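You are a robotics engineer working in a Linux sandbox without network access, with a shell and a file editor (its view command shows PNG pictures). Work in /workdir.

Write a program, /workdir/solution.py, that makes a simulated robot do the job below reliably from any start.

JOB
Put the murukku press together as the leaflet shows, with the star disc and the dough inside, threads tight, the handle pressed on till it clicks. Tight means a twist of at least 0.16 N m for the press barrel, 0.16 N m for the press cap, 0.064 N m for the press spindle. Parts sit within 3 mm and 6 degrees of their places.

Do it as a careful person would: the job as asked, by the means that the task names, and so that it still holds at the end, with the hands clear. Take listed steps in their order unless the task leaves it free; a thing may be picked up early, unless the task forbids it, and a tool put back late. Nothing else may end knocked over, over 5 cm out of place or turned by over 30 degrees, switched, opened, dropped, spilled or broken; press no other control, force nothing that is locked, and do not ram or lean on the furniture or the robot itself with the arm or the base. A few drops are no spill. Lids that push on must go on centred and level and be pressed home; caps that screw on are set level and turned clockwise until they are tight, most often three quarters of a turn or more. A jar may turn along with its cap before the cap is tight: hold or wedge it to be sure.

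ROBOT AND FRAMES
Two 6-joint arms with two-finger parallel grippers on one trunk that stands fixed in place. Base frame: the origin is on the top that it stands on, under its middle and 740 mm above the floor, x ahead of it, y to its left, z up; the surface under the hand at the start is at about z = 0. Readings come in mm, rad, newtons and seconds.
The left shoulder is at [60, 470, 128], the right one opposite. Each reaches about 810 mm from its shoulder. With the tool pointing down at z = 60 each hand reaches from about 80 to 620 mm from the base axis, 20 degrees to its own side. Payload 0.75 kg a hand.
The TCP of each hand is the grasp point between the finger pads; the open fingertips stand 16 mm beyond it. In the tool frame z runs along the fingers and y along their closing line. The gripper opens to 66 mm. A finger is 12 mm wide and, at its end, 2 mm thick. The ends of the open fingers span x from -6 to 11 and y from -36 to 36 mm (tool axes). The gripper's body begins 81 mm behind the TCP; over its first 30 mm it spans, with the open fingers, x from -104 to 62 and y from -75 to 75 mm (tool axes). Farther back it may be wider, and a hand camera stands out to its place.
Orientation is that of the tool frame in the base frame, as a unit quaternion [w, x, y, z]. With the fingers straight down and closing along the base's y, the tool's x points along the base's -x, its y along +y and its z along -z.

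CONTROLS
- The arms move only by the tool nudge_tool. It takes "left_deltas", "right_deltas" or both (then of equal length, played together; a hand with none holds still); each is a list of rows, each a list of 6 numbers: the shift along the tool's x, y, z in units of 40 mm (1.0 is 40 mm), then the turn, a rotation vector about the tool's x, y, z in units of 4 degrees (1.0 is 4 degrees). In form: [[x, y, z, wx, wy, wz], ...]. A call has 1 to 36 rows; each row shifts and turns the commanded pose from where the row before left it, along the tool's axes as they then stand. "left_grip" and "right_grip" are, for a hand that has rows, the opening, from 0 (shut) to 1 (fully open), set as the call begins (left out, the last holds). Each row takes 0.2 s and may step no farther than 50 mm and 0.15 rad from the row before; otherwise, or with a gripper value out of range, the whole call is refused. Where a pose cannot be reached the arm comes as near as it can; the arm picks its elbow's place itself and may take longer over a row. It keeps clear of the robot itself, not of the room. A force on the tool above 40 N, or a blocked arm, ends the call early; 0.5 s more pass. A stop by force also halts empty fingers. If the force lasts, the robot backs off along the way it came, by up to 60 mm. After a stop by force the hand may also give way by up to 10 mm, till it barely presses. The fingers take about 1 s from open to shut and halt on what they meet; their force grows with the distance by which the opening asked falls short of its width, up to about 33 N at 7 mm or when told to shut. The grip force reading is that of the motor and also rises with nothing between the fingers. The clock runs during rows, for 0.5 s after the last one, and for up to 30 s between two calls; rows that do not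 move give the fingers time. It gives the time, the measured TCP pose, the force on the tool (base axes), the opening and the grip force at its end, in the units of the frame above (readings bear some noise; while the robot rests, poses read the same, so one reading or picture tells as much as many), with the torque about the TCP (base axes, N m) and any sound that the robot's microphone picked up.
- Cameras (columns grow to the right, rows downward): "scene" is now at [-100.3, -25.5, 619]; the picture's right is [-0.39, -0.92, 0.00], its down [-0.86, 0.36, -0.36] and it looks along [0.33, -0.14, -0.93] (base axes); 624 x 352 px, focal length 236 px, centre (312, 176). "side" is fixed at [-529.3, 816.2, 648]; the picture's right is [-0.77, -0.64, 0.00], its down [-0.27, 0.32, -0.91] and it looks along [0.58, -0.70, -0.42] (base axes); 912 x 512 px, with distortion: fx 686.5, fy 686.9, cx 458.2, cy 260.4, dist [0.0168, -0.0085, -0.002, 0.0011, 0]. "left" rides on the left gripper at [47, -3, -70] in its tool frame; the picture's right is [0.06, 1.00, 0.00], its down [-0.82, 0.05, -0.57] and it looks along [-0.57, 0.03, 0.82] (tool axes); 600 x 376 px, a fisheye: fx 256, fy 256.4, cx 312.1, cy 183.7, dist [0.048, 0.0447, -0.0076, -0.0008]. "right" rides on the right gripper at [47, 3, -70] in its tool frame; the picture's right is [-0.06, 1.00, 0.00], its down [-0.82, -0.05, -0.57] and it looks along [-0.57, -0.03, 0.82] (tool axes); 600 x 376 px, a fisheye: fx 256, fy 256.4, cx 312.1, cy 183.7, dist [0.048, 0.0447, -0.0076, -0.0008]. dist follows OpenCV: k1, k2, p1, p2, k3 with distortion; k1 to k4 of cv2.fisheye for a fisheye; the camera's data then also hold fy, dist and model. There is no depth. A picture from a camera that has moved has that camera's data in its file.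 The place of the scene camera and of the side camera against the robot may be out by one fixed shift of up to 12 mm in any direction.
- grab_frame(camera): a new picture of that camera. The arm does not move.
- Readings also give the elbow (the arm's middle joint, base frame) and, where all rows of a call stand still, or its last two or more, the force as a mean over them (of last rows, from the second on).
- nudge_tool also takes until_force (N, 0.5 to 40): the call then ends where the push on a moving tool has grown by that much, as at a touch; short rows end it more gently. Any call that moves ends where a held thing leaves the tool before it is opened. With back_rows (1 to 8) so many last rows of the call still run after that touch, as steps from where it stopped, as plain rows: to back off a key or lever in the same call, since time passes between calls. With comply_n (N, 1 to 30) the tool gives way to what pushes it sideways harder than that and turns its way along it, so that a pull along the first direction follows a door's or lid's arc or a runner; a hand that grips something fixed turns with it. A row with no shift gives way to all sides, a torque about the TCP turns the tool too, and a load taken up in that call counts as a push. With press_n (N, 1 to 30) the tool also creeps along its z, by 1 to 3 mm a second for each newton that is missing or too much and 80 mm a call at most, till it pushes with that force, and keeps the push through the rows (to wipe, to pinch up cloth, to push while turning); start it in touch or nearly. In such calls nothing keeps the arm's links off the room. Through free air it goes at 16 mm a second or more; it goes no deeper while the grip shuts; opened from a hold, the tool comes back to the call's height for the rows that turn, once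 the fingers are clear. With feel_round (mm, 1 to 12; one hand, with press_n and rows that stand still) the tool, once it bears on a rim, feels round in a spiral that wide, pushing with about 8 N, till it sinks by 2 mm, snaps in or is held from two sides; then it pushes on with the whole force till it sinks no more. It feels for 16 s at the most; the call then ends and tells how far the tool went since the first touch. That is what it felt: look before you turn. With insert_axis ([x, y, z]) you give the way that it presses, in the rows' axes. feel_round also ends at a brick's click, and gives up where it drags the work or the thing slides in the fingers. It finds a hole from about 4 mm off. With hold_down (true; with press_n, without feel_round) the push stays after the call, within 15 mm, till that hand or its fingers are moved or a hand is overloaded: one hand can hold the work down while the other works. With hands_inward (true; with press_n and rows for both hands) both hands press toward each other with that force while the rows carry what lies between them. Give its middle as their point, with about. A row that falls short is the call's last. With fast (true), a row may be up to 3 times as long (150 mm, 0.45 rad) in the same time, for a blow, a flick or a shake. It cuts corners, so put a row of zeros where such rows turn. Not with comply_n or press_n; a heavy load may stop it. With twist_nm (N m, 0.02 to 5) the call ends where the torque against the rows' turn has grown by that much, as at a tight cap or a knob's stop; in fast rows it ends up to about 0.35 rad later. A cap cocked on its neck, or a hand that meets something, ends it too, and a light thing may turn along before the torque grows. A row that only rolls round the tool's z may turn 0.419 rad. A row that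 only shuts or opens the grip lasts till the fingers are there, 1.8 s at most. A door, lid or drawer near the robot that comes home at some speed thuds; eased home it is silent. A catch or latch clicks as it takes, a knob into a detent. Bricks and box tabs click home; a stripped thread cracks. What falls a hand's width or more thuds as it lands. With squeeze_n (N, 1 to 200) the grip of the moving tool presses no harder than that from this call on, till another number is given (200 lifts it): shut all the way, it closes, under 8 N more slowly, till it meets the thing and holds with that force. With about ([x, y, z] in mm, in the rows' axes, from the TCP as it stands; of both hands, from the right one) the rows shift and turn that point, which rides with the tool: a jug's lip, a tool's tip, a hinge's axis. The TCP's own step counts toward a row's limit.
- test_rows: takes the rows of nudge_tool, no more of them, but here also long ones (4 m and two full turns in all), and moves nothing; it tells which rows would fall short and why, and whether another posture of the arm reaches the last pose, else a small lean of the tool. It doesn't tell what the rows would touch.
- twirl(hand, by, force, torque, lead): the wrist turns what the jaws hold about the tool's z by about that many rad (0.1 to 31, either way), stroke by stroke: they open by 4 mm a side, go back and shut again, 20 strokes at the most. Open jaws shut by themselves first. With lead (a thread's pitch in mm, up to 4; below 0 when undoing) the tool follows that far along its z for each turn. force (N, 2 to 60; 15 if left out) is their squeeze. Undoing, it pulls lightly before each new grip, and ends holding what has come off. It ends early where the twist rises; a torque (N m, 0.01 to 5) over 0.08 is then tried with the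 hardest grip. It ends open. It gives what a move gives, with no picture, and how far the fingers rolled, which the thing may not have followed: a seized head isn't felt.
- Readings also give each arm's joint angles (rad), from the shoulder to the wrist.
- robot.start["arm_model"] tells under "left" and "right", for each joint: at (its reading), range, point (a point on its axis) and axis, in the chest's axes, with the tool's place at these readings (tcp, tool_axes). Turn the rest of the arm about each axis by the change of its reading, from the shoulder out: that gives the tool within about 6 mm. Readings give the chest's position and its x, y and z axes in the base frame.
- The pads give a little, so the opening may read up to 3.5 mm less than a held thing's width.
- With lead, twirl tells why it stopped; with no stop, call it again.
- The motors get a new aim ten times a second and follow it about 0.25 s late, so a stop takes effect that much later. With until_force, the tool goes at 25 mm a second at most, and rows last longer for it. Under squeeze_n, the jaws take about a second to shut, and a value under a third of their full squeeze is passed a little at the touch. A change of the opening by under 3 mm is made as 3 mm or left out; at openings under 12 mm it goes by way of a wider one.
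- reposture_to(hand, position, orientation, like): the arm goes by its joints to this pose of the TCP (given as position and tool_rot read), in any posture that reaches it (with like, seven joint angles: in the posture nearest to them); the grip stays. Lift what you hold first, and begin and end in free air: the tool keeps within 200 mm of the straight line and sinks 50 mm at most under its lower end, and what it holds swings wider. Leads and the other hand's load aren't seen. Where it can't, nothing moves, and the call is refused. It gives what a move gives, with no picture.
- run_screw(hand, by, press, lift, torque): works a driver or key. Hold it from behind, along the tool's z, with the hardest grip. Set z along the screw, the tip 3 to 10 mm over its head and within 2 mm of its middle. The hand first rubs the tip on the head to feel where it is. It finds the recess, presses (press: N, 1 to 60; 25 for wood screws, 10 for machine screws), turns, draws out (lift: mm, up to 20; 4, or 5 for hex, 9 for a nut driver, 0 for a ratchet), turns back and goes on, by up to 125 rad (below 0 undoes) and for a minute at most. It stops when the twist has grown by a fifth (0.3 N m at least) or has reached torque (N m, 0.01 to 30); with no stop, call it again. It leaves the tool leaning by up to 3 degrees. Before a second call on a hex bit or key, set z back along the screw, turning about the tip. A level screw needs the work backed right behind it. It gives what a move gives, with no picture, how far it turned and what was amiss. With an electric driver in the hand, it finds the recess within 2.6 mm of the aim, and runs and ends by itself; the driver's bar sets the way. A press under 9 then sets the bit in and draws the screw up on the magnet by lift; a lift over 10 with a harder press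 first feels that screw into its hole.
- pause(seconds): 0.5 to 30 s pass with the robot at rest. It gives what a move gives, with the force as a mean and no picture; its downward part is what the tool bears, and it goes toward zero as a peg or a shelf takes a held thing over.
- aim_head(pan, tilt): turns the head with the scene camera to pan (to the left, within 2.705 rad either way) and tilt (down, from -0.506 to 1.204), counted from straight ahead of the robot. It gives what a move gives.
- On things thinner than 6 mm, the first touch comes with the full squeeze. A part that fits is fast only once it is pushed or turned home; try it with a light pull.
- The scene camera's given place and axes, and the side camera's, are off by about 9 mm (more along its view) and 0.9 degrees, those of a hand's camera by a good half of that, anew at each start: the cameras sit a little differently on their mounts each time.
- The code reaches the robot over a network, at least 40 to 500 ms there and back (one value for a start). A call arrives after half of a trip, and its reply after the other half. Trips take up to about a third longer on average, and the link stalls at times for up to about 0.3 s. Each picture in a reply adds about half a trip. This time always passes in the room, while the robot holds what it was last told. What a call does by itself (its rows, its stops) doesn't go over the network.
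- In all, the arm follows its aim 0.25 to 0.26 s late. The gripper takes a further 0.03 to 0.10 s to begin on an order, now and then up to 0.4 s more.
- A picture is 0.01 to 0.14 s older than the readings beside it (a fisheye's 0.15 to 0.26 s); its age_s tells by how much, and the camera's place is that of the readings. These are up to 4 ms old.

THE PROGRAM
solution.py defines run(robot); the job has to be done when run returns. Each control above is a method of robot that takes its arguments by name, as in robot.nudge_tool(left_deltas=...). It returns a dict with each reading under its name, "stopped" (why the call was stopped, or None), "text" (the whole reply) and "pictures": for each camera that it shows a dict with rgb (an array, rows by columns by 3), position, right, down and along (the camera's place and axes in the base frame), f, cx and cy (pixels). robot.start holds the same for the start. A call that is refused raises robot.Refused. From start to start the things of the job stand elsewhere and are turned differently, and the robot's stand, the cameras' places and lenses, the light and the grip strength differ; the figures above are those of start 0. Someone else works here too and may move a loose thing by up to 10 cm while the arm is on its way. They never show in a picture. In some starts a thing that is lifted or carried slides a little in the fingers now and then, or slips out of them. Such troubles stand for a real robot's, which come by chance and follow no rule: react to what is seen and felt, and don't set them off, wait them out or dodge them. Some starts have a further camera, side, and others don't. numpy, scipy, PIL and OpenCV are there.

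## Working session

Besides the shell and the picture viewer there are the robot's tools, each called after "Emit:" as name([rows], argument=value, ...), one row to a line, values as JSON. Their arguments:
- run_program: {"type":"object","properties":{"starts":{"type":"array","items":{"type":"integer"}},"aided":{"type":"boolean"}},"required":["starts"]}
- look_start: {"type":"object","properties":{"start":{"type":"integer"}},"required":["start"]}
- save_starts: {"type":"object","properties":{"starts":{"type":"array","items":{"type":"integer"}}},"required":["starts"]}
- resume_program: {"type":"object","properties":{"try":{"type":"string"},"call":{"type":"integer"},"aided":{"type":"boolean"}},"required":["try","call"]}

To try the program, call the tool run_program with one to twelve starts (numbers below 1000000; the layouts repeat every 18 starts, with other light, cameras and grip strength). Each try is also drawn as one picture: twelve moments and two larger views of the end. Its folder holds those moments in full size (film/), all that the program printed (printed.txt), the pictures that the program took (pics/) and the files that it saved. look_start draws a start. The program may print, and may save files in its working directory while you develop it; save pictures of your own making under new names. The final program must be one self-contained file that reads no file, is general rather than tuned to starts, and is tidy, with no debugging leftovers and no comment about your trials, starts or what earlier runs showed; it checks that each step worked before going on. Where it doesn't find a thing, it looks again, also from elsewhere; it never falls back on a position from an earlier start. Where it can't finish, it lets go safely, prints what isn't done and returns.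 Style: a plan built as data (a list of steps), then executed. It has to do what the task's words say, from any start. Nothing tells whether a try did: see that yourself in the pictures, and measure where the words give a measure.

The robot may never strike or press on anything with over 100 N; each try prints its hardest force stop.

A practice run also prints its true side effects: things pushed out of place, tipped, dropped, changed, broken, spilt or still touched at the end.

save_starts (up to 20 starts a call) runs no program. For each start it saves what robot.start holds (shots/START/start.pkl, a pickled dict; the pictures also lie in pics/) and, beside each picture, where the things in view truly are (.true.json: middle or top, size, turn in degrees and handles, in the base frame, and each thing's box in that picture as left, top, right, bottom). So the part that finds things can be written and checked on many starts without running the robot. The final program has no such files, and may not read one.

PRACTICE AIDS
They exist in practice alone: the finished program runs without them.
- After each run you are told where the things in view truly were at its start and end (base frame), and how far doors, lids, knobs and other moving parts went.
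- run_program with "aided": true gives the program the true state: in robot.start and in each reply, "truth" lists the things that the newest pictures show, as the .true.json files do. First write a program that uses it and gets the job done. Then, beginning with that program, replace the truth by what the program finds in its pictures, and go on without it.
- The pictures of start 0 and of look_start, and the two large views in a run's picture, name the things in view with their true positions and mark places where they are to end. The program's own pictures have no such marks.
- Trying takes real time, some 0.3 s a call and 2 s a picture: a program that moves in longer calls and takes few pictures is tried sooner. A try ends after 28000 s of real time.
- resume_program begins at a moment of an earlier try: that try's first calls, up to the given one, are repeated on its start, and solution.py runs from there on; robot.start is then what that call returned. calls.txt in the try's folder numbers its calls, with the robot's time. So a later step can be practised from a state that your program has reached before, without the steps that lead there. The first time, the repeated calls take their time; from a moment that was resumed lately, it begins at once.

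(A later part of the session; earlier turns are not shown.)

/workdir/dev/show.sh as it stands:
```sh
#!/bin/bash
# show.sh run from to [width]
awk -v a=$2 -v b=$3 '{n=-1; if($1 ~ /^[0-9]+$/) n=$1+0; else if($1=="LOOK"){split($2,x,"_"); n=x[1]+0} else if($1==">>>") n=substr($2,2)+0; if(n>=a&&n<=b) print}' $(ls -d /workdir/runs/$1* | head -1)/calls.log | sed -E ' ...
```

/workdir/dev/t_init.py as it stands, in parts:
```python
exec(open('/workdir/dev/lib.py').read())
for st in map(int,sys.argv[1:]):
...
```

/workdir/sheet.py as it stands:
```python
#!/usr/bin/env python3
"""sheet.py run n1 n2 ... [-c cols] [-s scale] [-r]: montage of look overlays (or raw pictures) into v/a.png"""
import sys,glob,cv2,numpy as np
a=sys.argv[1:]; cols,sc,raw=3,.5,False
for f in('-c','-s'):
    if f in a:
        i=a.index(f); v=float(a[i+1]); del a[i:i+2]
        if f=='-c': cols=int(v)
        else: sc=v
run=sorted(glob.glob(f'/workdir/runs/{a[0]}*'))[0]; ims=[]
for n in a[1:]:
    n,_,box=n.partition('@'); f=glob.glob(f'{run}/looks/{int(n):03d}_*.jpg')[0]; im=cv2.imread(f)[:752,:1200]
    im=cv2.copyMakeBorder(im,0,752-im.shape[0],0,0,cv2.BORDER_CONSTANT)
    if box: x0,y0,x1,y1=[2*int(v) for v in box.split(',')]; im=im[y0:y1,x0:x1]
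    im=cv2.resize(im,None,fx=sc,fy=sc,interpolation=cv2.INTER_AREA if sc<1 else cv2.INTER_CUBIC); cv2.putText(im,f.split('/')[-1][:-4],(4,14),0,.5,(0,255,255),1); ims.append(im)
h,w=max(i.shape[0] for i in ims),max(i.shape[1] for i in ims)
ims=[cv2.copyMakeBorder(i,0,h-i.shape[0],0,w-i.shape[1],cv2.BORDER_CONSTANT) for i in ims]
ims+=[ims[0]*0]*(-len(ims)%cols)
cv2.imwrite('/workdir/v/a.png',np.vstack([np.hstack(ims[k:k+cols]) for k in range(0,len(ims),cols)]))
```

```bash
cd /workdir && sed -i '/"orange": lambda/d' src/20_picture.py && export OMP_NUM_THREADS=1 && S=$(ls shots | sort -n) && sed "s#exec(open('/workdir/dev/lib.py').read())#exec(open('/workdir/dev/lib.py').read().replace('/workdir/src/','/workdir/src_v9/'))#" dev/t_init.py > /tmp/ti_old.py && (python3 /tmp/ti_old.py $S > /tmp/old.txt & python3 dev/t_init.py $S > /tmp/new.txt; wait); diff <(cut -d' ' -f1,3- /tmp/old.txt) <(cut -d' ' -f1,3- /tmp/new.txt); grep -c handle /tmp/old.txt /tmp/new.txt; wc -l /tmp/new.txt
```

```text
3c3
< 2 ['leaflet:[-18.  -6.   0.]'] unseen [] missed []
---
> 2 ['leaflet:[-18.  -5.  -0.]'] unseen [] missed []
5,8c5,8
< 4 ['leaflet:[-18.  -4.   0.]'] unseen [] missed []
< 5 ['dough:[ -1. -10.   0.]', 'leaflet:[-17.   5.   0.]', 'saucer:[-1. -9. -0.]'] unseen [] missed []
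< 6 ['leaflet:[-16.  -3.  -0.]'] unseen [] missed []
< 7 ['leaflet:[-20.   0.   0.]'] unseen [] missed []
---
> 4 ['leaflet:[-19.  -4.  -0.]'] unseen [] missed []
> 5 ['dough:[ -1. -10.   0.]', 'leaflet:[-17.   5.  -0.]', 'saucer:[-1. -9. -0.]'] unseen [] missed []
> 6 ['leaflet:[-17.  -3.  -0.]'] unseen [] missed []
> 7 ['leaflet:[-21.   0.   0.]'] unseen [] missed []
14,15c14,15
< 13 ['leaflet:[-11.   2.   0.]'] unseen [] missed []
< 14 ['leaflet:[-19.   2.  -0.]'] unseen [] missed []
---
> 13 ['leaflet:[-12.   2.  -0.]'] unseen [] missed []
> 14 ['leaflet:[-20.   2.  -0.]'] unseen [] missed []
18c18
< 17 ['leaflet:[-15.   6.   0.]'] unseen [] missed []
---
> 17 ['leaflet:[-15.   7.   0.]'] unseen [] missed []
21,22c21,22
< 97 ['leaflet:[-20.  -7.   0.]'] unseen [] missed []
< 100 ['leaflet:[-14.   4.   0.]'] unseen [] missed []
---
> 97 ['leaflet:[-20.  -6.   0.]'] unseen [] missed []
> 100 ['leaflet:[-14.   4.  -0.]'] unseen [] missed []
24,25c24,25
< 102 ['leaflet:[-15.   5.  -0.]'] unseen [] missed []
< 103 ['disc:[ 8. -6. -0.]', 'dough:[ -7. -14.   0.]', 'cap:[6. 9. 0.]', 'handle:[-2. 12.  0.]', 'leaflet:[-20.   6.  -0.]', 'saucer:[ -4. -12.  -0.]', 'disc holder:[  8. -11.   0.]'] unseen [] missed []
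---
> 102 ['leaflet:[-14.   5.  -0.]'] unseen [] missed []
> 103 ['disc:[ 8. -6. -0.]', 'dough:[ -7. -13.   0.]', 'cap:[6. 9. 0.]', 'spindle:[-2.  9. -0.]', 'handle:[-2. 12.  0.]', 'leaflet:[-20.   6.  -0.]', 'saucer:[ -4. -12.  -0.]', 'disc holder:[  8. -11.   0.]'] unseen [] missed []
30,31c30,31
< 108 ['leaflet:[-11.  -9.   0.]'] unseen [] missed []
< 109 ['leaflet:[-16.   1.  -0.]'] unseen [] missed []
---
> 108 ['leaflet:[-11.  -8.   0.]'] unseen [] missed []
> 109 ['leaflet:[-17.   1.  -0.]'] unseen [] missed []
33c33
< 111 ['leaflet:[-18.   7.   0.]'] unseen [] missed []
---
> 111 ['leaflet:[-18.   7.  -0.]'] unseen [] missed []
39,40c39,40
< 117 ['leaflet:[-9. -9. -0.]'] unseen [] missed []
< 118 ['dough:[-15. -11.   0.]', 'leaflet:[-18.   7.  -0.]', 'saucer:[-14.  -9.   0.]'] unseen [] missed []
---
> 117 ['leaflet:[-9. -9.  0.]'] unseen [] missed []
> 118 ['dough:[-15. -11.   0.]', 'leaflet:[-18.   6.  -0.]', 'saucer:[-14.  -9.   0.]'] unseen [] missed []
43,46c43,46
< 121 ['leaflet:[-17.  -0.  -0.]'] unseen [] missed []
< 122 ['leaflet:[-15.   3.  -0.]'] unseen [] missed []
< 123 ['leaflet:[-15.   1.  -0.]'] unseen [] missed []
< 124 ['leaflet:[-19.  -3.   0.]'] unseen [] missed []
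---
> 121 ['leaflet:[-17.  -0.   0.]'] unseen [] missed []
> 122 ['leaflet:[-15.   3.   0.]'] unseen [] missed []
> 123 ['leaflet:[-16.   1.   0.]'] unseen [] missed []
> 124 ['leaflet:[-19.  -3.  -0.]'] unseen [] missed []
51c51
< 129 ['leaflet:[-18.  -3.  -0.]'] unseen [] missed []
---
> 129 ['leaflet:[-19.  -3.  -0.]'] unseen [] missed []
55,57c55,57
< 133 ['disc:[  3. -11.  -0.]', 'dough:[-11. -17.   0.]', 'leaflet:[-22.  -3.   0.]', 'saucer:[ -9. -17.   0.]'] unseen [] missed []
< 134 ['cap:[ 5.  8. -0.]', 'handle:[-4.  9.  0.]', 'leaflet:[-19.  -0.   0.]'] unseen [] missed []
< 135 ['disc:[  2. -10.   0.]', 'dough:[ -5. -13.   0.]', 'piston:[9. 5. 0.]', 'cap:[ 7. 10. -0.]', 'handle:[ 0. 12.  0.]', 'leaflet:[-24.  -8.   0.]', 'saucer:[ -4. -11.   0.]'] unseen [] missed []
---
> 133 ['disc:[  3. -11.  -0.]', 'dough:[-11. -17.   0.]', 'leaflet:[-22.  -3.   0.]', 'saucer:[ -9. -16.   0.]'] unseen [] missed []
> 134 ['cap:[ 5.  7. -0.]', 'leaflet:[-19.  -0.  -0.]'] unseen [] missed []
> 135 ['disc:[  1. -10.   0.]', 'dough:[ -6. -13.   0.]', 'piston:[9. 5. 0.]', 'cap:[ 7.  9. -0.]', 'handle:[ 1. 11.  0.]', 'leaflet:[-24.  -8.   0.]', 'saucer:[ -4. -12.  -0.]'] unseen [] missed []
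59,61c59,61
< 137 ['leaflet:[-13.  -2.   0.]'] unseen [] missed []
< 138 ['leaflet:[-8.  4.  0.]'] unseen [] missed []
< 139 ['handle:[-1. 10.  0.]', 'leaflet:[-22.   3.  -0.]'] unseen [] missed []
---
> 137 ['leaflet:[-13.  -1.  -0.]'] unseen [] missed []
> 138 ['leaflet:[-9.  4.  0.]'] unseen [] missed []
> 139 ['leaflet:[-23.   3.  -0.]'] unseen [] missed []
66c66
< 144 ['leaflet:[-20.  -9.   0.]'] unseen [] missed []
---
> 144 ['leaflet:[-21.  -9.  -0.]'] unseen [] missed []
69c69
< 147 ['disc:[  3. -10.  -0.]', 'dough:[-7. -9.  0.]', 'cap:[6. 7. 0.]', 'handle:[-2. 12.  0.]', 'leaflet:[-19.   3.   0.]', 'saucer:[-7. -8. -0.]', 'disc holder:[  2. -10.  -0.]'] unseen [] missed []
---
> 147 ['disc:[  2. -10.  -0.]', 'dough:[-8. -9.  0.]', 'cap:[6. 7. 0.]', 'handle:[-1. 11.  0.]', 'leaflet:[-19.   3.  -0.]', 'saucer:[-8. -8. -0.]', 'disc holder:[  1. -11.  -0.]'] unseen [] missed []
78c78
< 241 ['leaflet:[-24.   3.   0.]'] unseen [] missed []
---
> 241 ['leaflet:[-24.   3.  -0.]'] unseen [] missed []
/tmp/old.txt:6
/tmp/new.txt:4
78 /tmp/new.txt
```

```bash
cd /workdir && dev/show.sh 052_start67 720 800 260 | cut -c1-170 | grep -vE "^[0-9]+ \{left"; for s in 67 69 70 71 72 73 74 75 76 77 78; do echo "== $s"; grep -h "DOUGH" runs/052_start$s/calls.log | cut -c1-100; done
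```

```text
  L720_scene d=0.0/0.0 cap:0.87[1.5,2.2,0.1] ring:0.84[1.1,2.4,0.0] MISS hand(m0.29,c0.6)!
>>> @720 set_on handle est[  0.   0. 197.] t0.1 y179 turned=0.00 | hand@720 [142, 4] yaw20 z198 t0 ring@720 [142, 5] yaw-124 z0 t0
  L724_left d=0.2/0.2 ring:0.84[0.7,3.3,0.1]
  L727_left d=0.2/0.0 ring:0.77[0.7,3.4,0.1]
732 {right: 17} t=1493.7 p=[146.8,5.6,243.1] f=[1.2,1.1,0.3] w=66.0 g=0.0 
  L733_right d=0.6/0.1 cap:0.55[0.7,3.2,0.1] MISS hand(m0.94,c1.0,f0.29) ring(m1.18,c0.3)
734 {right: 6} t=1496.3 p=[146.1,5.3,248.3] f=[-0.5,4.7,1.8] w=66.0 g=0.1 
735 {right: 11} t=1499.3 p=[145.3,4.0,221.5] f=[-0.1,0.0,-0.2] w=66.0 g=0.0 
736 {right: 1, right_grip: 0.0, sq: 200} t=1500.8 p=[144.5,3.2,223.7] f=[-0.4,-3.6,-0.7] w=16.5 g=32.9 
737 {right: 2} t=1501.9 p=[144.5,3.2,223.7] f=[-0.2,-2.4,0.6] w=16.5 g=33.1 
>>> @737 grip_in_press handle est[  0.  -0. 197.] t0.1 y179 turned=0.00 | hand@737 [142, 4] yaw45 z199 t1 ring@737 [142, 5] yaw-124 z0 t0
  L738_left d=0.0/0.0 
739 {right: 5} t=1503.9 p=[144.7,2.7,222.4] f=[0.4,-0.7,5.0] w=16.5 g=33.0 
740 {right: 5} t=1505.6 p=[144.6,2.6,222.3] f=[0.0,-0.6,9.1] w=16.5 g=33.2 
741 {right: 5} t=1507.3 p=[144.6,2.7,221.0] f=[0.9,2.5,13.6] w=16.5 g=32.6 heard: snap
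742 {right: 5} t=1509.1 p=[144.8,2.6,221.1] f=[0.1,2.8,0.4] w=16.5 g=32.7 
743 {right: 1, right_grip: 1.0, sq: 200} t=1510.6 p=[144.7,1.3,221.2] f=[-0.6,-3.9,-1.5] w=66.0 g=0.2 
744 {right: 2} t=1511.7 p=[144.7,1.3,221.2] f=[-0.1,-3.8,-1.9] w=66.0 g=0.0 
745 {right: 10} t=1514.4 p=[144.5,0.5,251.9] f=[0.5,1.3,0.4] w=66.0 g=0.0 
746 {right: 6} t=1516.4 p=[162.0,24.9,256.7] f=[0.5,1.1,0.6] w=66.0 g=0.1 
  L747_right d=0.4/0.2 hand:0.84[0.7,2.8,-1.7] cap:0.88[1.1,2.9,0.1]
>>> @747 inspect handle est[ -0.2   0.1 196.2] t0.6 y176 turned=0.00 | hand@747 [142, 5] yaw45 z197 t0 ring@747 [142, 5] yaw-124 z0 t0
>>> @747 STEP take the hands away t=1516.4 cpu=79
748 {right: 24} t=1522.6 p=[156.8,-275.2,230.5] f=[0.3,0.7,1.8] w=66.0 g=0.0 
>>> @751 The press is assembled.
>>> @751 END t=1538.0 cpu=79
== 67
>>> @223 DOUGH [-0.8  0.2] 0.8 true [-1.  0.]
== 69
>>> @211 DOUGH [0.  1.8] 1.8 true [0. 2.]
== 70
>>> @210 DOUGH [-0.5 -1.2] 1.3 true [-1. -2.]
== 71
>>> @217 DOUGH [-1.5  1.5] 2.1 true [-2.  2.]
>>> @231 DOUGH [-0.8  0.8] 1.1 true [0. 1.]
== 72
>>> @215 DOUGH [0.5 0.2] 0.6 true [0. 1.]
== 73
>>> @183 DOUGH [ 0.5 -1.5] 1.6 true [ 2. -2.]
== 74
>>> @214 DOUGH [0.  0.2] 0.2 true [0. 0.]
== 75
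>>> @215 DOUGH [0.2 0.8] 0.8 true [1. 1.]
== 76
>>> @264 DOUGH [-1.8 -0.8] 1.9 true [-3.  0.]
== 77
>>> @203 DOUGH [-0.5 -1.5] 1.6 true [ 0. -1.]
== 78
>>> @190 DOUGH [0. 2.] 2.0 true [1. 2.]
>>> @195 DOUGH [0.2 2. ] 2.0 true [1. 2.]
>>> @200 DOUGH [0.5 2. ] 2.1 true [1. 2.]
>>> @205 DOUGH [0.2 1.8] 1.8 true [1. 2.]
```

```bash
cd /workdir && ls runs/052_start74 runs/052_start74/film runs/052_start74/pics | head -60; dev/show.sh 052_start74 214 470 260 | grep -E ">>>" | cut -c1-190
```

```text
runs/052_start74:
calls.log
calls.pkl
calls.txt
film
film.png
looks
pics
printed.txt
solution.py
state_0.pkl
state_112.pkl
state_12.pkl
state_173.pkl
state_210.pkl
state_214.pkl
state_247.pkl
state_275.pkl
state_328.pkl
state_354.pkl
state_412.pkl
state_42.pkl
state_443.pkl
state_452.pkl
state_74.pkl

runs/052_start74/film:
00_0s.png
01_45s.png
02_89s.png
03_128s.png
04_197s.png
05_323s.png
06_479s.png
07_570s.png
08_706s.png
09_799s.png
10_989s.png
11_1089s.png

runs/052_start74/pics:
000_left.json
000_left.png
000_right.json
000_right.png
000_scene.json
000_scene.png
000_side.json
000_side.png
005_left.json
005_left.png
009_right.json
009_right.png
010_scene.json
010_scene.png
012_right.json
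012_right.png
016_left.json
016_left.png
017_scene.json
>>> @214 DOUGH [0.  0.2] 0.2 true [0. 0.]
>>> @214 STEP put the piston onto the dough t=498.9 cpu=29
>>> @229 pick_up piston est[-126.4  148.1   10.9] t0.7 y-62 turned=0.00 | pist@229 [-72, -81] yaw-114 z11 t1 ring@229 [117, -38] yaw-117 z0 t0
>>> @229 fetch piston est[-126.4  148.1   10.9] t0.7 y-62 turned=0.00 | pist@229 [-72, -81] yaw-114 z11 t1 ring@229 [117, -38] yaw-117 z0 t0
>>> @238 bring piston est[ -0.5   0.4 115.7] t0.1 y178 turned=0.00 | pist@238 [117, -37] yaw126 z116 t1 ring@238 [117, -38] yaw-117 z0 t0
>>> @247 inspect piston est[-0.6  0.4 78.3] t1.1 y178 turned=0.00 | pist@247 [117, -39] yaw127 z77 t0 ring@247 [117, -38] yaw-117 z0 t0
>>> @247 STEP set the cap onto the barrel t=568.3 cpu=35
>>> @262 pick_up cap est[-263.5  -74.3   58.1] t0.6 y-62 turned=0.00 | cap@262 [63, -305] yaw-98 z59 t0 ring@262 [117, -38] yaw-117 z0 t0
>>> @262 fetch cap est[-263.5  -74.3   58.1] t0.6 y-62 turned=0.00 | cap@262 [63, -305] yaw-98 z59 t0 ring@262 [117, -38] yaw-117 z0 t0
>>> @271 bring cap est[ -0.5   0.1 113.7] t0.3 y88 turned=0.00 | cap@271 [117, -38] yaw52 z112 t1 ring@271 [117, -38] yaw-117 z0 t0
>>> @275 STEP tighten the cap t=621.7 cpu=39
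>>> @275 set_on cap est[ -0.2  -0.1 107.1] t0.1 y88 turned=0.00 | cap@275 [118, -38] yaw52 z106 t0 ring@275 [118, -38] yaw-117 z0 t0
>>> @288 stroke cap est[ -1.2   2.8 104.6] t0.7 y125 turned=5.65 | cap@288 [116, -39] yaw88 z104 t0 ring@288 [117, -39] yaw-119 z0 t0
>>> @303 grip_in_press cap est[ -0.    0.  104.3] t0.2 y125 turned=5.65 | cap@303 [117, -39] yaw88 z104 t0 ring@303 [117, -39] yaw-119 z0 t0
>>> @306 stroke cap est[ -0.7   1.4 102.9] t0.3 y153 turned=11.44 | cap@306 [116, -39] yaw116 z103 t0 ring@306 [116, -39] yaw-120 z0 t0
>>> @320 grip_in_press cap est[ -0.    0.  102.5] t0.2 y153 turned=11.44 | cap@320 [117, -38] yaw116 z103 t0 ring@320 [117, -38] yaw-120 z0 t0
>>> @324 stroke cap est[  0.1   0.1 102.4] t0.5 y95 turned=12.46 | cap@324 [117, -38] yaw58 z102 t0 ring@324 [117, -38] yaw-120 z0 t0
>>> @328 STEP set the spindle into the cap t=772.2 cpu=40
>>> @341 pick_up spindle est[ -94.9 -145.    68.6] t1.2 y-163 turned=0.00 | spin@341 [205, -186] yaw-98 z70 t1 ring@341 [116, -38] yaw-120 z0 t0
>>> @341 fetch spindle est[ -94.9 -145.    68.6] t1.2 y-163 turned=0.00 | spin@341 [205, -186] yaw-98 z70 t1 ring@341 [116, -38] yaw-120 z0 t0
>>> @350 bring spindle est[ -0.3   0.7 130.1] t0.3 y15 turned=0.00 | spin@350 [117, -38] yaw75 z132 t1 ring@350 [116, -38] yaw-120 z0 t0
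>>> @354 STEP tighten the spindle t=824.6 cpu=44
>>> @354 set_on spindle est[ -2.    0.9 119.3] t0.7 y15 turned=0.00 | spin@354 [116, -39] yaw75 z121 t0 ring@354 [116, -39] yaw-120 z0 t0
>>> @358 stroke spindle est[ -4.2   1.2 115.5] t1.9 y51 turned=5.65 | spin@358 [116, -39] yaw111 z117 t0 ring@358 [116, -39] yaw-120 z0 t0
>>> @371 grip_in_press spindle est[ -0.   -0.1 117.3] t0.3 y51 turned=5.65 | spin@371 [115, -39] yaw111 z117 t0 ring@371 [116, -39] yaw-120 z0 t0
>>> @374 stroke spindle est[  0.2   3.3 113.4] t0.1 y80 turned=11.43 | spin@374 [113, -37] yaw140 z114 t0 ring@374 [113, -37] yaw-124 z0 t0
>>> @388 grip_in_press spindle est[  0.    0.  113.6] t0.3 y79 turned=11.43 | spin@388 [113, -37] yaw140 z114 t0 ring@388 [113, -37] yaw-124 z0 t0
>>> @391 stroke spindle est[ -1.7   0.8 109.3] t0.7 y109 turned=17.20 | spin@391 [113, -37] yaw171 z110 t0 ring@391 [113, -38] yaw-124 z0 t0
>>> @404 grip_in_press spindle est[  0.   -0.1 110. ] t0.3 y108 turned=17.20 | spin@404 [113, -37] yaw170 z110 t0 ring@404 [113, -38] yaw-124 z0 t0
>>> @408 stroke spindle est[ -3.2   0.1 108.2] t1.5 y7 turned=18.97 | spin@408 [113, -38] yaw72 z109 t0 ring@408 [113, -38] yaw-124 z0 t0
>>> @412 STEP set the handle onto the spindle t=997.1 cpu=46
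>>> @428 pick_up handle est[-180.3 -207.1   69.6] t0.6 y25 turned=0.00 | hand@428 [187, -302] yaw-99 z70 t1 ring@428 [113, -38] yaw-123 z0 t0
>>> @428 fetch handle est[-180.3 -207.1   69.6] t0.6 y25 turned=0.00 | hand@428 [187, -302] yaw-99 z70 t1 ring@428 [113, -38] yaw-123 z0 t0
>>> @439 bring handle est[  0.5   0.3 213.3] t0.4 y0 turned=0.00 | hand@439 [114, -36] yaw-124 z213 t0 ring@439 [113, -38] yaw-123 z0 t0
>>> @443 STEP press the handle on till it clicks t=1053.8 cpu=50
>>> @443 set_on handle est[ -0.9   0.2 198.2] t0.2 y0 turned=0.00 | hand@443 [113, -37] yaw-124 z198 t1 ring@443 [113, -38] yaw-123 z0 t0
>>> @452 inspect handle est[ -0.3   0.2 196.2] t0.9 y-0 turned=0.00 | hand@452 [113, -38] yaw-124 z197 t0 ring@452 [113, -38] yaw-123 z0 t0
>>> @452 STEP take the hands away t=1068.5 cpu=50
>>> @456 The press is assembled.
>>> @456 END t=1088.9 cpu=50
```

```bash
cd /workdir && printf 'def run(robot):\n    pass\n' > solution.py; dev/show.sh 052_start74 356 378 200
```

```text
356 {right: 5} t=827.8 p=[107.7,-27.1,205.2] f=[-0.5,-1.1,4.0] w=20.4 g=32.8 
357 {right: 36, twist_nm: 0.06} t=835.9 p=[107.9,-26.7,201.3] f=[-0.5,-0.6,5.0] w=20.4 g=33.1 
358 {right: 2, twist_nm: 0.06} t=837.1 p=[107.8,-26.7,201.0] f=[0.5,1.0,6.5] w=20.4 g=32.8 
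>>> @358 stroke spindle est[ -4.2   1.2 115.5] t1.9 y51 turned=5.65 | spin@358 [116, -39] yaw111 z117 t0 ring@358 [116, -39] yaw-120 z0 t0
359 {right: 5} t=839.0 p=[107.9,-26.8,201.0] f=[0.3,-1.0,2.0] w=20.4 g=32.6 
360 {right: 1, right_grip: 1.0, sq: 200} t=840.7 p=[108.1,-28.0,200.9] f=[-0.1,-2.4,-0.2] w=66.0 g=0.1 
361 {right: 2} t=842.0 p=[108.1,-27.9,200.9] f=[-0.8,-2.5,-0.7] w=66.0 g=0.1 
362 {right: 11} t=845.0 p=[107.0,-31.1,236.9] f=[-0.2,-2.2,-1.8] w=66.0 g=0.0 
  L363_left d=0.0/0.0 
364 {right: 36} t=853.9 p=[109.2,-26.9,236.7] f=[0.6,4.1,0.9] w=66.0 g=0.1 
365 {right: 36} t=861.9 p=[109.8,-25.9,236.7] f=[0.2,2.2,1.4] w=66.0 g=0.0 
366 {right: 5} t=863.8 p=[109.7,-26.0,236.7] f=[-0.4,-0.9,-1.3] w=66.0 g=0.0 
  L367_right d=0.7/0.1 cap:0.87[-7.5,2.2,0.6] spin:0.59[-7.4,2.1,0.2] hand:0.98[-9.3,1.8,-0.3]
368 {right: 5} t=866.5 p=[108.6,-26.4,236.4] f=[0.0,-0.3,0.7] w=66.0 g=0.1 
369 {right: 13} t=870.0 p=[107.9,-26.7,202.4] f=[-0.7,-1.2,-1.8] w=66.0 g=0.2 
370 {right: 1, right_grip: 0.0, sq: 200} t=871.6 p=[107.8,-26.1,202.2] f=[0.4,-0.6,0.8] w=20.4 g=32.5 
371 {right: 2} t=872.9 p=[107.9,-26.1,202.2] f=[0.1,0.3,0.6] w=20.4 g=33.0 
>>> @371 grip_in_press spindle est[ -0.   -0.1 117.3] t0.3 y51 turned=5.65 | spin@371 [115, -39] yaw111 z117 t0 ring@371 [116, -39] yaw-120 z0 t0
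372 {right: 5} t=874.7 p=[108.1,-25.6,202.2] f=[0.6,-0.2,6.4] w=20.4 g=33.2 
373 {right: 36, twist_nm: 0.06} t=885.4 p=[105.0,-24.4,198.9] f=[-0.2,0.2,0.6] w=20.4 g=33.2 
374 {right: 3, twist_nm: 0.06} t=887.3 p=[105.5,-24.3,198.5] f=[1.2,1.0,1.2] w=20.4 g=33.2 
>>> @374 stroke spindle est[  0.2   3.3 113.4] t0.1 y80 turned=11.43 | spin@374 [113, -37] yaw140 z114 t0 ring@374 [113, -37] yaw-124 z0 t0
375 {right: 5} t=889.1 p=[105.5,-23.9,198.5] f=[0.8,0.1,1.3] w=20.4 g=33.4 
376 {right: 1, right_grip: 1.0, sq: 200} t=890.8 p=[105.3,-23.0,198.5] f=[-0.1,0.5,0.8] w=66.0 g=0.0 
377 {right: 2} t=892.1 p=[105.3,-23.0,198.5] f=[0.8,-0.3,0.8] w=66.0 g=0.1 
378 {right: 11} t=895.1 p=[104.1,-25.0,233.7] f=[-0.5,-2.8,-1.5] w=66.0 g=0.0 
```

Emit:
resume_program(try="052_start74", call=354)

```text
start 74: the program ran to its end; ended at 825 s after 0 calls; force stops 0; side effects: mp spindle is still touched; picture: runs/053_start74/film.png
truly, at the start (base frame, mm): press foot ring middle [133.0, -65.0, 12.0], turned -95.0 degrees; star disc middle [-16.0, 236.0, 28.0], turned -84.0 degrees; roll of dough middle [285.0, 164.0, 40.0], turned -80.0 degrees; press piston middle [-72.0, -80.0, 16.0], turned -114.0 degrees; press barrel middle [84.0, 66.0, 53.0], turned -84.0 degrees; press cap middle [63.0, -304.0, 13.0], turned -97.0 degrees; press spindle middle [206.0, -186.0, 63.0], turned -98.0 degrees; press handle middle [189.0, -300.0, 28.0], turned -98.0 degrees; steel saucer middle [285.0, 164.0, 6.0], turned -80.0 degrees; murukku press leaflet middle [406.0, -158.0, 133.0], turned -82.0 degrees; spindle holder middle [195.0, -260.0, 19.0], turned -98.0 degrees; ribbon disc middle [-7.0, 154.0, 28.0], turned -84.0 degrees; disc holder middle [-16.0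, 236.0, 13.0], turned -84.0 degrees; fine-hole disc middle [-24.0, 319.0, 28.0], turned -84.0 degrees
truly, at the end (base frame, mm): press foot ring middle [116.0, -39.0, 12.0], turned -120.0 degrees; star disc middle [116.0, -40.0, 6.0], turned -62.0 degrees; roll of dough middle [119.0, -38.0, 42.0], turned -152.0 degrees; press piston middle [117.0, -39.0, 93.0], turned 129.0 degrees; press barrel middle [116.0, -39.0, 60.0], turned -89.0 degrees; press cap middle [116.0, -39.0, 115.0], turned 58.0 degrees; press spindle middle [116.0, -39.0, 172.0], turned 75.0 degrees; press handle middle [189.0, -301.0, 28.0], turned -98.0 degrees; steel saucer middle [285.0, 164.0, 6.0], turned -80.0 degrees; ribbon disc middle [-7.0, 154.0, 28.0], turned -84.0 degrees; spindle holder middle [195.0, -261.0, 19.0], turned -98.0 degrees; disc holder middle [-16.0, 236.0, 13.0], turned -84.0 degrees; murukku press leaflet middle [406.0, -158.0, 133.0], turned -82.0 degrees; fine-hole disc middle [-24.0, 319.0, 28.0], turned -84.0 degrees
```

Emit:
resume_program(try="052_start74", call=247)

```text
start 74: the program ran to its end; ended at 569 s after 0 calls; force stops 0; side effects: none; picture: runs/054_start74/film.png
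truly, at the start (base frame, mm): press foot ring middle [133.0, -65.0, 12.0], turned -95.0 degrees; star disc middle [-16.0, 236.0, 28.0], turned -84.0 degrees; roll of dough middle [285.0, 164.0, 40.0], turned -80.0 degrees; press piston middle [-72.0, -80.0, 16.0], turned -114.0 degrees; press barrel middle [84.0, 66.0, 53.0], turned -84.0 degrees; press cap middle [63.0, -304.0, 13.0], turned -97.0 degrees; press spindle middle [206.0, -186.0, 63.0], turned -98.0 degrees; press handle middle [189.0, -300.0, 28.0], turned -98.0 degrees; steel saucer middle [285.0, 164.0, 6.0], turned -80.0 degrees; murukku press leaflet middle [406.0, -158.0, 133.0], turned -82.0 degrees; spindle holder middle [195.0, -260.0, 19.0], turned -98.0 degrees; ribbon disc middle [-7.0, 154.0, 28.0], turned -84.0 degrees; disc holder middle [-16.0, 236.0, 13.0], turned -84.0 degrees; fine-hole disc middle [-24.0, 319.0, 28.0], turned -84.0 degrees
truly, at the end (base frame, mm): press foot ring middle [117.0, -38.0, 12.0], turned -117.0 degrees; star disc middle [116.0, -37.0, 6.0], turned -60.0 degrees; roll of dough middle [117.0, -38.0, 42.0], turned -154.0 degrees; press piston middle [117.0, -39.0, 93.0], turned 127.0 degrees; press barrel middle [117.0, -38.0, 60.0], turned -87.0 degrees; press cap middle [63.0, -304.0, 13.0], turned -97.0 degrees; press spindle middle [206.0, -186.0, 63.0], turned -98.0 degrees; press handle middle [189.0, -300.0, 28.0], turned -98.0 degrees; ribbon disc middle [-7.0, 154.0, 28.0], turned -84.0 degrees; fine-hole disc middle [-24.0, 319.0, 28.0], turned -84.0 degrees; steel saucer middle [285.0, 164.0, 6.0], turned -80.0 degrees; disc holder middle [-16.0, 236.0, 13.0], turned -84.0 degrees; spindle holder middle [195.0, -260.0, 19.0], turned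 -98.0 degrees; murukku press leaflet middle [406.0, -158.0, 133.0], turned -82.0 degrees
```

```bash
cd /workdir && dev/show.sh 052_start74 232 247 200
```

```text
232 {right: 1} t=544.3 p=[109.8,-0.7,169.4] f=[0.4,-0.7,-0.5] w=12.6 g=21.8 
  L233_right d=0.6/0.0 pist:0.83[-7.9,0.7,-0.9] barr:0.96[-6.9,1.8,-0.5]
234 {right: 8} t=547.5 p=[109.6,-24.1,158.9] f=[0.6,3.8,0.0] w=12.6 g=21.9 
235 {right: 5} t=549.4 p=[110.4,-25.0,158.3] f=[1.0,2.9,0.2] w=12.6 g=22.6 
  L236_right d=0.2/0.1 pist:0.83[-7.7,1.1,0.1] barr:0.80[-7.1,1.9,-0.5] ring:0.96[-7.1,1.7,0.4]
237 {right: 7} t=552.4 p=[109.3,-25.5,151.6] f=[0.6,3.5,-0.4] w=12.6 g=22.7 
  L238_right d=0.2/0.0 pist:0.85[-7.8,0.8,-0.4] barr:0.82[-7.1,1.8,-0.5] ring:0.98[-7.1,1.7,0.4]
>>> @238 bring piston est[ -0.5   0.4 115.7] t0.1 y178 turned=0.00 | pist@238 [117, -37] yaw126 z116 t1 ring@238 [117, -38] yaw-117 z0 t0
239 {right: 7} t=555.4 p=[109.3,-26.2,141.4] f=[0.6,-0.2,1.0] w=12.6 g=22.3 
  L240_right d=0.1/0.0 pist:0.72[-7.8,0.9,0.4] barr:0.89[-7.0,1.8,-0.6] ring:0.97[-6.9,1.7,0.4]
241 {right: 8} t=558.6 p=[109.6,-26.8,119.4] f=[-0.7,0.9,0.7] w=12.6 g=22.0 
242 {right: 5} t=560.5 p=[109.6,-26.8,119.4] f=[-0.7,0.6,1.5] w=12.6 g=21.9 
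243 {right: 1, right_grip: 0.33, sq: 200} t=561.7 p=[109.5,-27.6,119.3] f=[-0.6,-1.1,-0.2] w=21.6 g=0.1 
244 {right: 2} t=563.0 p=[109.5,-27.6,119.3] f=[0.1,-0.3,1.0] w=21.6 g=0.0 
245 {right: 12} t=566.2 p=[109.1,-28.4,175.6] f=[-0.7,1.4,-0.5] w=21.6 g=0.1 
246 {right: 6} t=568.3 p=[108.5,-2.3,158.1] f=[-0.3,-1.8,-0.1] w=21.6 g=0.0 
  L247_right d=0.4/0.0 pist:0.66[-7.6,1.2,1.2] barr:0.72[-6.7,0.3,-0.6] MISS ring(m0.14,c0.4)
>>> @247 inspect piston est[-0.6  0.4 78.3] t1.1 y178 turned=0.00 | pist@247 [117, -39] yaw127 z77 t0 ring@247 [117, -38] yaw-117 z0 t0
>>> @247 STEP set the cap onto the barrel t=568.3 cpu=35
```

Emit:
resume_program(try="052_start74", call=320)

```text
start 74: the program ran to its end; ended at 753 s after 0 calls; force stops 0; side effects: mp cap is still touched; picture: runs/055_start74/film.png
truly, at the start (base frame, mm): press foot ring middle [133.0, -65.0, 12.0], turned -95.0 degrees; star disc middle [-16.0, 236.0, 28.0], turned -84.0 degrees; roll of dough middle [285.0, 164.0, 40.0], turned -80.0 degrees; press piston middle [-72.0, -80.0, 16.0], turned -114.0 degrees; press barrel middle [84.0, 66.0, 53.0], turned -84.0 degrees; press cap middle [63.0, -304.0, 13.0], turned -97.0 degrees; press spindle middle [206.0, -186.0, 63.0], turned -98.0 degrees; press handle middle [189.0, -300.0, 28.0], turned -98.0 degrees; steel saucer middle [285.0, 164.0, 6.0], turned -80.0 degrees; murukku press leaflet middle [406.0, -158.0, 133.0], turned -82.0 degrees; spindle holder middle [195.0, -260.0, 19.0], turned -98.0 degrees; ribbon disc middle [-7.0, 154.0, 28.0], turned -84.0 degrees; disc holder middle [-16.0, 236.0, 13.0], turned -84.0 degrees; fine-hole disc middle [-24.0, 319.0, 28.0], turned -84.0 degrees
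truly, at the end (base frame, mm): press foot ring middle [117.0, -38.0, 12.0], turned -120.0 degrees; press piston middle [118.0, -38.0, 93.0], turned 129.0 degrees; press barrel middle [117.0, -38.0, 60.0], turned -89.0 degrees; press cap middle [117.0, -38.0, 116.0], turned 116.0 degrees; press spindle middle [206.0, -186.0, 63.0], turned -98.0 degrees; press handle middle [189.0, -300.0, 28.0], turned -98.0 degrees; steel saucer middle [285.0, 164.0, 6.0], turned -80.0 degrees; ribbon disc middle [-7.0, 154.0, 28.0], turned -84.0 degrees; spindle holder middle [195.0, -260.0, 19.0], turned -98.0 degrees; disc holder middle [-16.0, 236.0, 13.0], turned -84.0 degrees; murukku press leaflet middle [406.0, -158.0, 133.0], turned -82.0 degrees; fine-hole disc middle [-24.0, 319.0, 28.0], turned -84.0 degrees
```

```bash
cd /workdir && dev/show.sh 052_start74 271 328 130 | grep -v ">>>"
```

```text
  L271_right d=0.0/0.0 cap:0.61[-6.7,2.1,1.1]
272 {right: 5} t=618.0 p=[110.3,-24.6,123.0] f=[0.7,-0.9,1.7] w=57.6 g=32.8 
273 {right: 5} t=619.9 p=[110.4,-24.7,122.9] f=[0.2,0.4,6.7] w=57.6 g=33.5 
274 {right: 5} t=621.7 p=[110.4,-24.7,122.9] f=[0.4,0.1,5.5] w=57.6 g=32.6 
  L275_right d=0.0/0.0 cap:0.53[-7.3,2.2,1.5]
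276 {left: 1, left_grip: 0.0, sq: 10} t=626.1 p=[159.9,269.9,232.4] f=[0.2,0.3,-0.5] w=0.0 g=6.3 
277 {left: 2} t=627.4 p=[159.9,269.9,232.4] f=[-0.2,-0.1,0.0] w=0.0 g=6.2 
278 {left: 36} t=635.5 p=[154.9,73.0,101.9] f=[-1.2,2.2,-0.8] w=0.0 g=6.4 
279 {left: 19} t=640.2 p=[178.4,36.6,51.8] f=[0.1,-0.7,0.9] w=0.0 g=6.5 
  L280_left d=0.2/0.2 ring:0.80[-6.7,1.6,0.4]
281 {left: 8} t=643.3 p=[165.8,20.5,28.8] f=[0.9,-0.3,0.2] w=0.0 g=5.7 
  L282_left d=0.4/0.1 ring:0.82[-7.2,2.4,0.4]
283 {left: 9} t=646.7 p=[159.7,13.0,14.6] f=[0.2,-0.3,0.1] w=0.0 g=6.5 
284 {left: 5} t=648.5 p=[156.7,14.6,12.5] f=[0.6,-0.4,-1.3] w=0.0 g=5.9 
285 {left: 5} t=650.4 p=[156.3,14.9,12.8] f=[0.3,-2.7,-0.3] w=0.0 g=6.4 
286 {right: 5} t=652.2 p=[110.7,-25.2,122.7] f=[0.1,-0.8,0.7] w=57.6 g=32.7 
287 {right: 36, twist_nm: 0.12} t=663.9 p=[108.0,-24.9,120.7] f=[0.5,1.8,0.8] w=57.6 g=32.5 
288 {right: 2, twist_nm: 0.12} t=665.2 p=[108.0,-24.8,120.7] f=[-0.4,1.6,1.1] w=57.6 g=32.5 
289 {right: 5} t=667.0 p=[108.0,-25.1,120.6] f=[-0.4,1.9,-1.5] w=57.6 g=31.6 
290 {right: 1, right_grip: 1.0, sq: 200} t=668.3 p=[108.1,-25.1,120.7] f=[0.1,0.8,-0.1] w=66.0 g=0.1 
291 {right: 2} t=669.5 p=[108.1,-25.1,120.6] f=[-0.6,0.9,0.2] w=66.0 g=0.2 
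292 {right: 10} t=672.4 p=[108.6,-24.3,150.2] f=[0.5,2.5,-0.1] w=66.0 g=0.1 
  L293_left d=0.0/0.0 
294 {right: 36} t=681.2 p=[109.5,-25.7,151.0] f=[0.1,1.5,-0.5] w=66.0 g=0.1 
295 {right: 36} t=689.2 p=[110.8,-26.4,150.9] f=[0.1,2.5,0.6] w=66.0 g=0.1 
296 {right: 5} t=691.1 p=[111.8,-26.3,150.3] f=[-0.1,-0.9,-0.5] w=66.0 g=0.1 
  L297_right d=1.2/0.3 cap:0.62[-7.1,2.6,0.7] hand:0.97[-9.2,0.9,-0.3]
298 {right: 5} t=693.7 p=[108.8,-27.4,150.3] f=[-0.1,-2.4,-1.9] w=66.0 g=0.2 
299 {right: 5} t=695.6 p=[109.3,-27.3,150.3] f=[-0.1,-1.6,-1.4] w=66.0 g=0.0 
300 {right: 12} t=699.0 p=[109.3,-25.0,127.3] f=[-0.6,-1.4,0.5] w=66.0 g=0.0 
301 {right: 6} t=701.0 p=[109.5,-26.9,122.5] f=[0.2,-3.2,-0.2] w=66.0 g=0.0 
302 {right: 1, right_grip: 0.0, sq: 200} t=702.8 p=[109.1,-26.9,122.5] f=[0.1,-1.4,0.7] w=58.2 g=33.1 
303 {right: 2} t=704.0 p=[109.1,-26.9,122.5] f=[0.5,-2.1,0.2] w=58.2 g=32.8 
304 {right: 5} t=705.9 p=[108.9,-26.3,122.4] f=[0.1,-1.6,6.4] w=58.2 g=32.5 
305 {right: 36, twist_nm: 0.12} t=714.0 p=[108.6,-26.9,120.4] f=[0.4,-0.7,2.9] w=58.2 g=33.2 
306 {right: 3, twist_nm: 0.12} t=715.5 p=[108.4,-26.8,120.3] f=[-0.2,1.0,3.6] w=58.2 g=32.6 
307 {right: 5} t=717.4 p=[108.4,-26.8,120.3] f=[0.0,-0.7,0.7] w=58.2 g=32.7 
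308 {right: 1, right_grip: 1.0, sq: 200} t=718.6 p=[107.7,-26.4,120.2] f=[0.0,-1.8,-0.5] w=66.0 g=0.2 
309 {right: 2} t=719.9 p=[107.7,-26.4,120.2] f=[-0.3,-1.3,-0.2] w=66.0 g=0.1 
310 {right: 10} t=723.0 p=[108.4,-25.2,146.4] f=[1.0,1.8,-0.1] w=66.0 g=0.1 
  L311_left d=0.0/0.0 
312 {right: 36} t=731.7 p=[109.3,-25.3,146.7] f=[1.1,2.2,0.1] w=66.0 g=0.1 
313 {right: 36} t=740.0 p=[109.3,-27.4,146.6] f=[0.8,0.8,-0.4] w=66.0 g=0.1 
314 {right: 5} t=741.8 p=[109.5,-26.4,146.7] f=[-0.7,-0.7,-0.5] w=66.0 g=0.2 
  L315_right d=1.1/0.3 cap:0.63[-7.1,2.6,-0.2] hand:1.00[-9.2,0.9,-0.3]
316 {right: 11} t=745.7 p=[108.1,-24.6,122.8] f=[-0.7,-1.3,0.5] w=66.0 g=0.1 
317 {right: 5} t=747.5 p=[108.7,-27.0,119.6] f=[0.3,-2.2,-1.1] w=66.0 g=0.1 
318 {right: 5} t=749.4 p=[109.5,-25.9,119.6] f=[0.3,1.1,-0.6] w=66.0 g=0.1 
319 {right: 1, right_grip: 0.0, sq: 200} t=751.6 p=[109.4,-25.6,119.7] f=[-0.4,0.8,0.5] w=58.2 g=32.9 
320 {right: 2} t=752.8 p=[109.4,-25.6,119.7] f=[0.1,-0.1,0.0] w=58.2 g=33.2 
321 {right: 5} t=754.7 p=[109.3,-25.6,119.6] f=[-0.1,-0.4,2.5] w=58.2 g=33.0 
322 {right: 5, twist_nm: 0.12} t=757.0 p=[109.8,-26.0,119.4] f=[0.3,-1.3,4.4] w=58.2 g=32.8 
323 {right: 5} t=758.9 p=[109.6,-25.9,119.4] f=[-0.8,2.2,8.2] w=58.2 g=32.8 
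324 {right: 36, twist_nm: 0.25} t=765.0 p=[109.6,-25.7,119.1] f=[-1.6,-1.0,3.6] w=58.2 g=32.9 stopped in row 13 (right hand): the 
325 {right: 5} t=766.8 p=[109.5,-25.7,119.1] f=[-0.3,1.0,-0.2] w=58.2 g=32.5 
326 {right: 1, right_grip: 1.0, sq: 200} t=768.1 p=[109.7,-25.5,119.2] f=[0.7,0.9,-0.8] w=66.0 g=0.0 
327 {right: 2} t=769.3 p=[109.7,-25.5,119.2] f=[0.5,0.9,-0.4] w=66.0 g=0.0 
328 {right: 10} t=772.2 p=[109.2,-24.3,149.0] f=[-0.6,1.2,0.5] w=66.0 g=0.0 
```

```bash
cd /workdir && printf 'def run(robot):\n    for i in range(14):\n        robot.pause(seconds=30)\n' > solution.py
```

```text
(no output)
```

Emit:
resume_program(try="052_start74", call=247)

```text
start 74: the program ran to its end; ended at 1001 s after 14 calls; force stops 0; side effects: none; picture: runs/056_start74/film.png
truly, at the start (base frame, mm): press foot ring middle [133.0, -65.0, 12.0], turned -95.0 degrees; star disc middle [-16.0, 236.0, 28.0], turned -84.0 degrees; roll of dough middle [285.0, 164.0, 40.0], turned -80.0 degrees; press piston middle [-72.0, -80.0, 16.0], turned -114.0 degrees; press barrel middle [84.0, 66.0, 53.0], turned -84.0 degrees; press cap middle [63.0, -304.0, 13.0], turned -97.0 degrees; press spindle middle [206.0, -186.0, 63.0], turned -98.0 degrees; press handle middle [189.0, -300.0, 28.0], turned -98.0 degrees; steel saucer middle [285.0, 164.0, 6.0], turned -80.0 degrees; murukku press leaflet middle [406.0, -158.0, 133.0], turned -82.0 degrees; spindle holder middle [195.0, -260.0, 19.0], turned -98.0 degrees; ribbon disc middle [-7.0, 154.0, 28.0], turned -84.0 degrees; disc holder middle [-16.0, 236.0, 13.0], turned -84.0 degrees; fine-hole disc middle [-24.0, 319.0, 28.0], turned -84.0 degrees
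truly, at the end (base frame, mm): press foot ring middle [117.0, -38.0, 12.0], turned -117.0 degrees; press piston middle [117.0, -39.0, 93.0], turned 127.0 degrees; press barrel middle [117.0, -38.0, 60.0], turned -87.0 degrees; press cap middle [63.0, -304.0, 13.0], turned -97.0 degrees; press spindle middle [206.0, -186.0, 63.0], turned -98.0 degrees; press handle middle [189.0, -300.0, 28.0], turned -98.0 degrees; ribbon disc middle [-7.0, 154.0, 28.0], turned -84.0 degrees; fine-hole disc middle [-24.0, 319.0, 28.0], turned -84.0 degrees; steel saucer middle [285.0, 164.0, 6.0], turned -80.0 degrees; disc holder middle [-16.0, 236.0, 13.0], turned -84.0 degrees; spindle holder middle [195.0, -260.0, 19.0], turned -98.0 degrees; murukku press leaflet middle [406.0, -158.0, 133.0], turned -82.0 degrees
```

```bash
cd /workdir && dev/show.sh 052_start68 68 95 170 | grep -E "^  L|>>>"; ls runs/052_start68/*.pkl; N=$(dev/show.sh 052_start68 69 92 170 | grep -E "^  L.*left" | cut -c4-6 | head -4); python3 sheet.py 052_start68 $N -c 2 -s 0.6; sed -n '/^def dots/,/^$/p;/^def hand_at/,/^$/p;/^def circle/,/^$/p' src/10_head.py
```

```text
  L068_left d=0.4/0.0 disc:0.69[3.9,6.6,5.5]MOVED[3,0,-2][1,-5,0]
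>>> @70 bring disc est[ 0.9 -0.  26.3] t0.6 y90 turned=0.00 | disc@70 [164, -11] yaw-58 z14 t11 ring@70 [161, -5] yaw-60 z0 t0
  L077_left d=0.9/0.0 spin:0.77[5.2,-0.7,-0.8] ring:0.80[5.7,-0.1,0.2]MOVED[-4,-3,0][0,0,2]
>>> @77 star 7.09
  L078_scene d=0.3/0.0 cap:0.72[6.4,-1.7,-0.3] hand:0.96[6.1,-0.3,-0.3] pist:0.84[5.5,-1.2,-0.7] spin:0.90[5.2,-0.7,-0.8] doug:0.92[2.1,-2.8,-0.2]
  L080_left d=0.4/0.1 spin:0.79[5.1,-0.8,-0.8] ring:0.83[5.5,0.0,0.2]
>>> @80 star 6.69
  L081_scene d=0.3/0.0 cap:0.68[6.3,-1.8,-0.3] hand:0.95[6.0,-0.4,-0.3] pist:0.86[5.4,-1.2,-0.7] spin:0.95[5.1,-0.9,-0.8] ring:0.71[7.2,-4.1,0.2]MOVED[2,-4,0][0,0,0] doug
>>> @81 lay the star disc into the ring: the disc does not sit in its place
  L082_scene d=0.2/0.0 cap:0.70[6.3,-1.8,-0.3] hand:0.95[6.0,-0.4,-0.3] pist:0.85[5.4,-1.3,-0.7] spin:0.95[5.1,-0.9,-0.8] ring:0.95[7.1,-3.5,0.3] disc:0.89[-123.8,-219.2,
  L083_scene d=0.2/0.0 cap:0.66[6.3,-1.9,-0.3] hand:0.95[6.0,-0.4,-0.4] pist:0.82[5.3,-1.3,-0.7] spin:0.95[5.1,-0.9,-0.8] ring:0.95[7.0,-3.4,0.3] doug:0.98[2.1,-2.7,-0.2]
  L088_right d=1.2/0.4 cap:0.77[5.3,-1.5,-0.2] pist:0.83[4.5,-1.1,-0.7] hand:0.81[5.1,-0.5,-0.4] ring:0.81[5.1,-2.6,0.3]
  L093_left d=0.3/0.2 disc:0.61[-0.5,3.3,17.3]MOVED[3,10,12][0,1,0] spin:0.60[4.4,-1.1,-0.9] ring:0.84[4.8,-1.3,0.2] cap:0.74[5.3,-1.7,-0.3]
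>>> @93 examine disc est[-5.2  1.8 38.5] t1.4 y89 turned=0.00 | disc@93 [162, -11] yaw-56 z0 t21 ring@93 [158, -8] yaw-58 z0 t0
runs/052_start68/calls.pkl
runs/052_start68/state_0.pkl
runs/052_start68/state_12.pkl
runs/052_start68/state_42.pkl
def circle(radius, z, count=20):
    angle = (np.arange(count) + 0.3) * 2 * np.pi / count
    return np.c_[radius * np.cos(angle), radius * np.sin(angle), np.full(count, z)]

def dots(radius, pitch):
    points = lattice(*[spaced(-radius, radius, pitch)] * 2, [0])
    return points[norm(points) < radius]

def hand_at(p, yaw, pitch=0.0):
    """Tool pose with the fingers down, its camera facing yaw, then pitched up toward yaw."""
    return Pose(p, rot(yaw * EZ) @ rot(-pitch * EY) @ np.diag([-1.0, 1.0, -1.0]))
```

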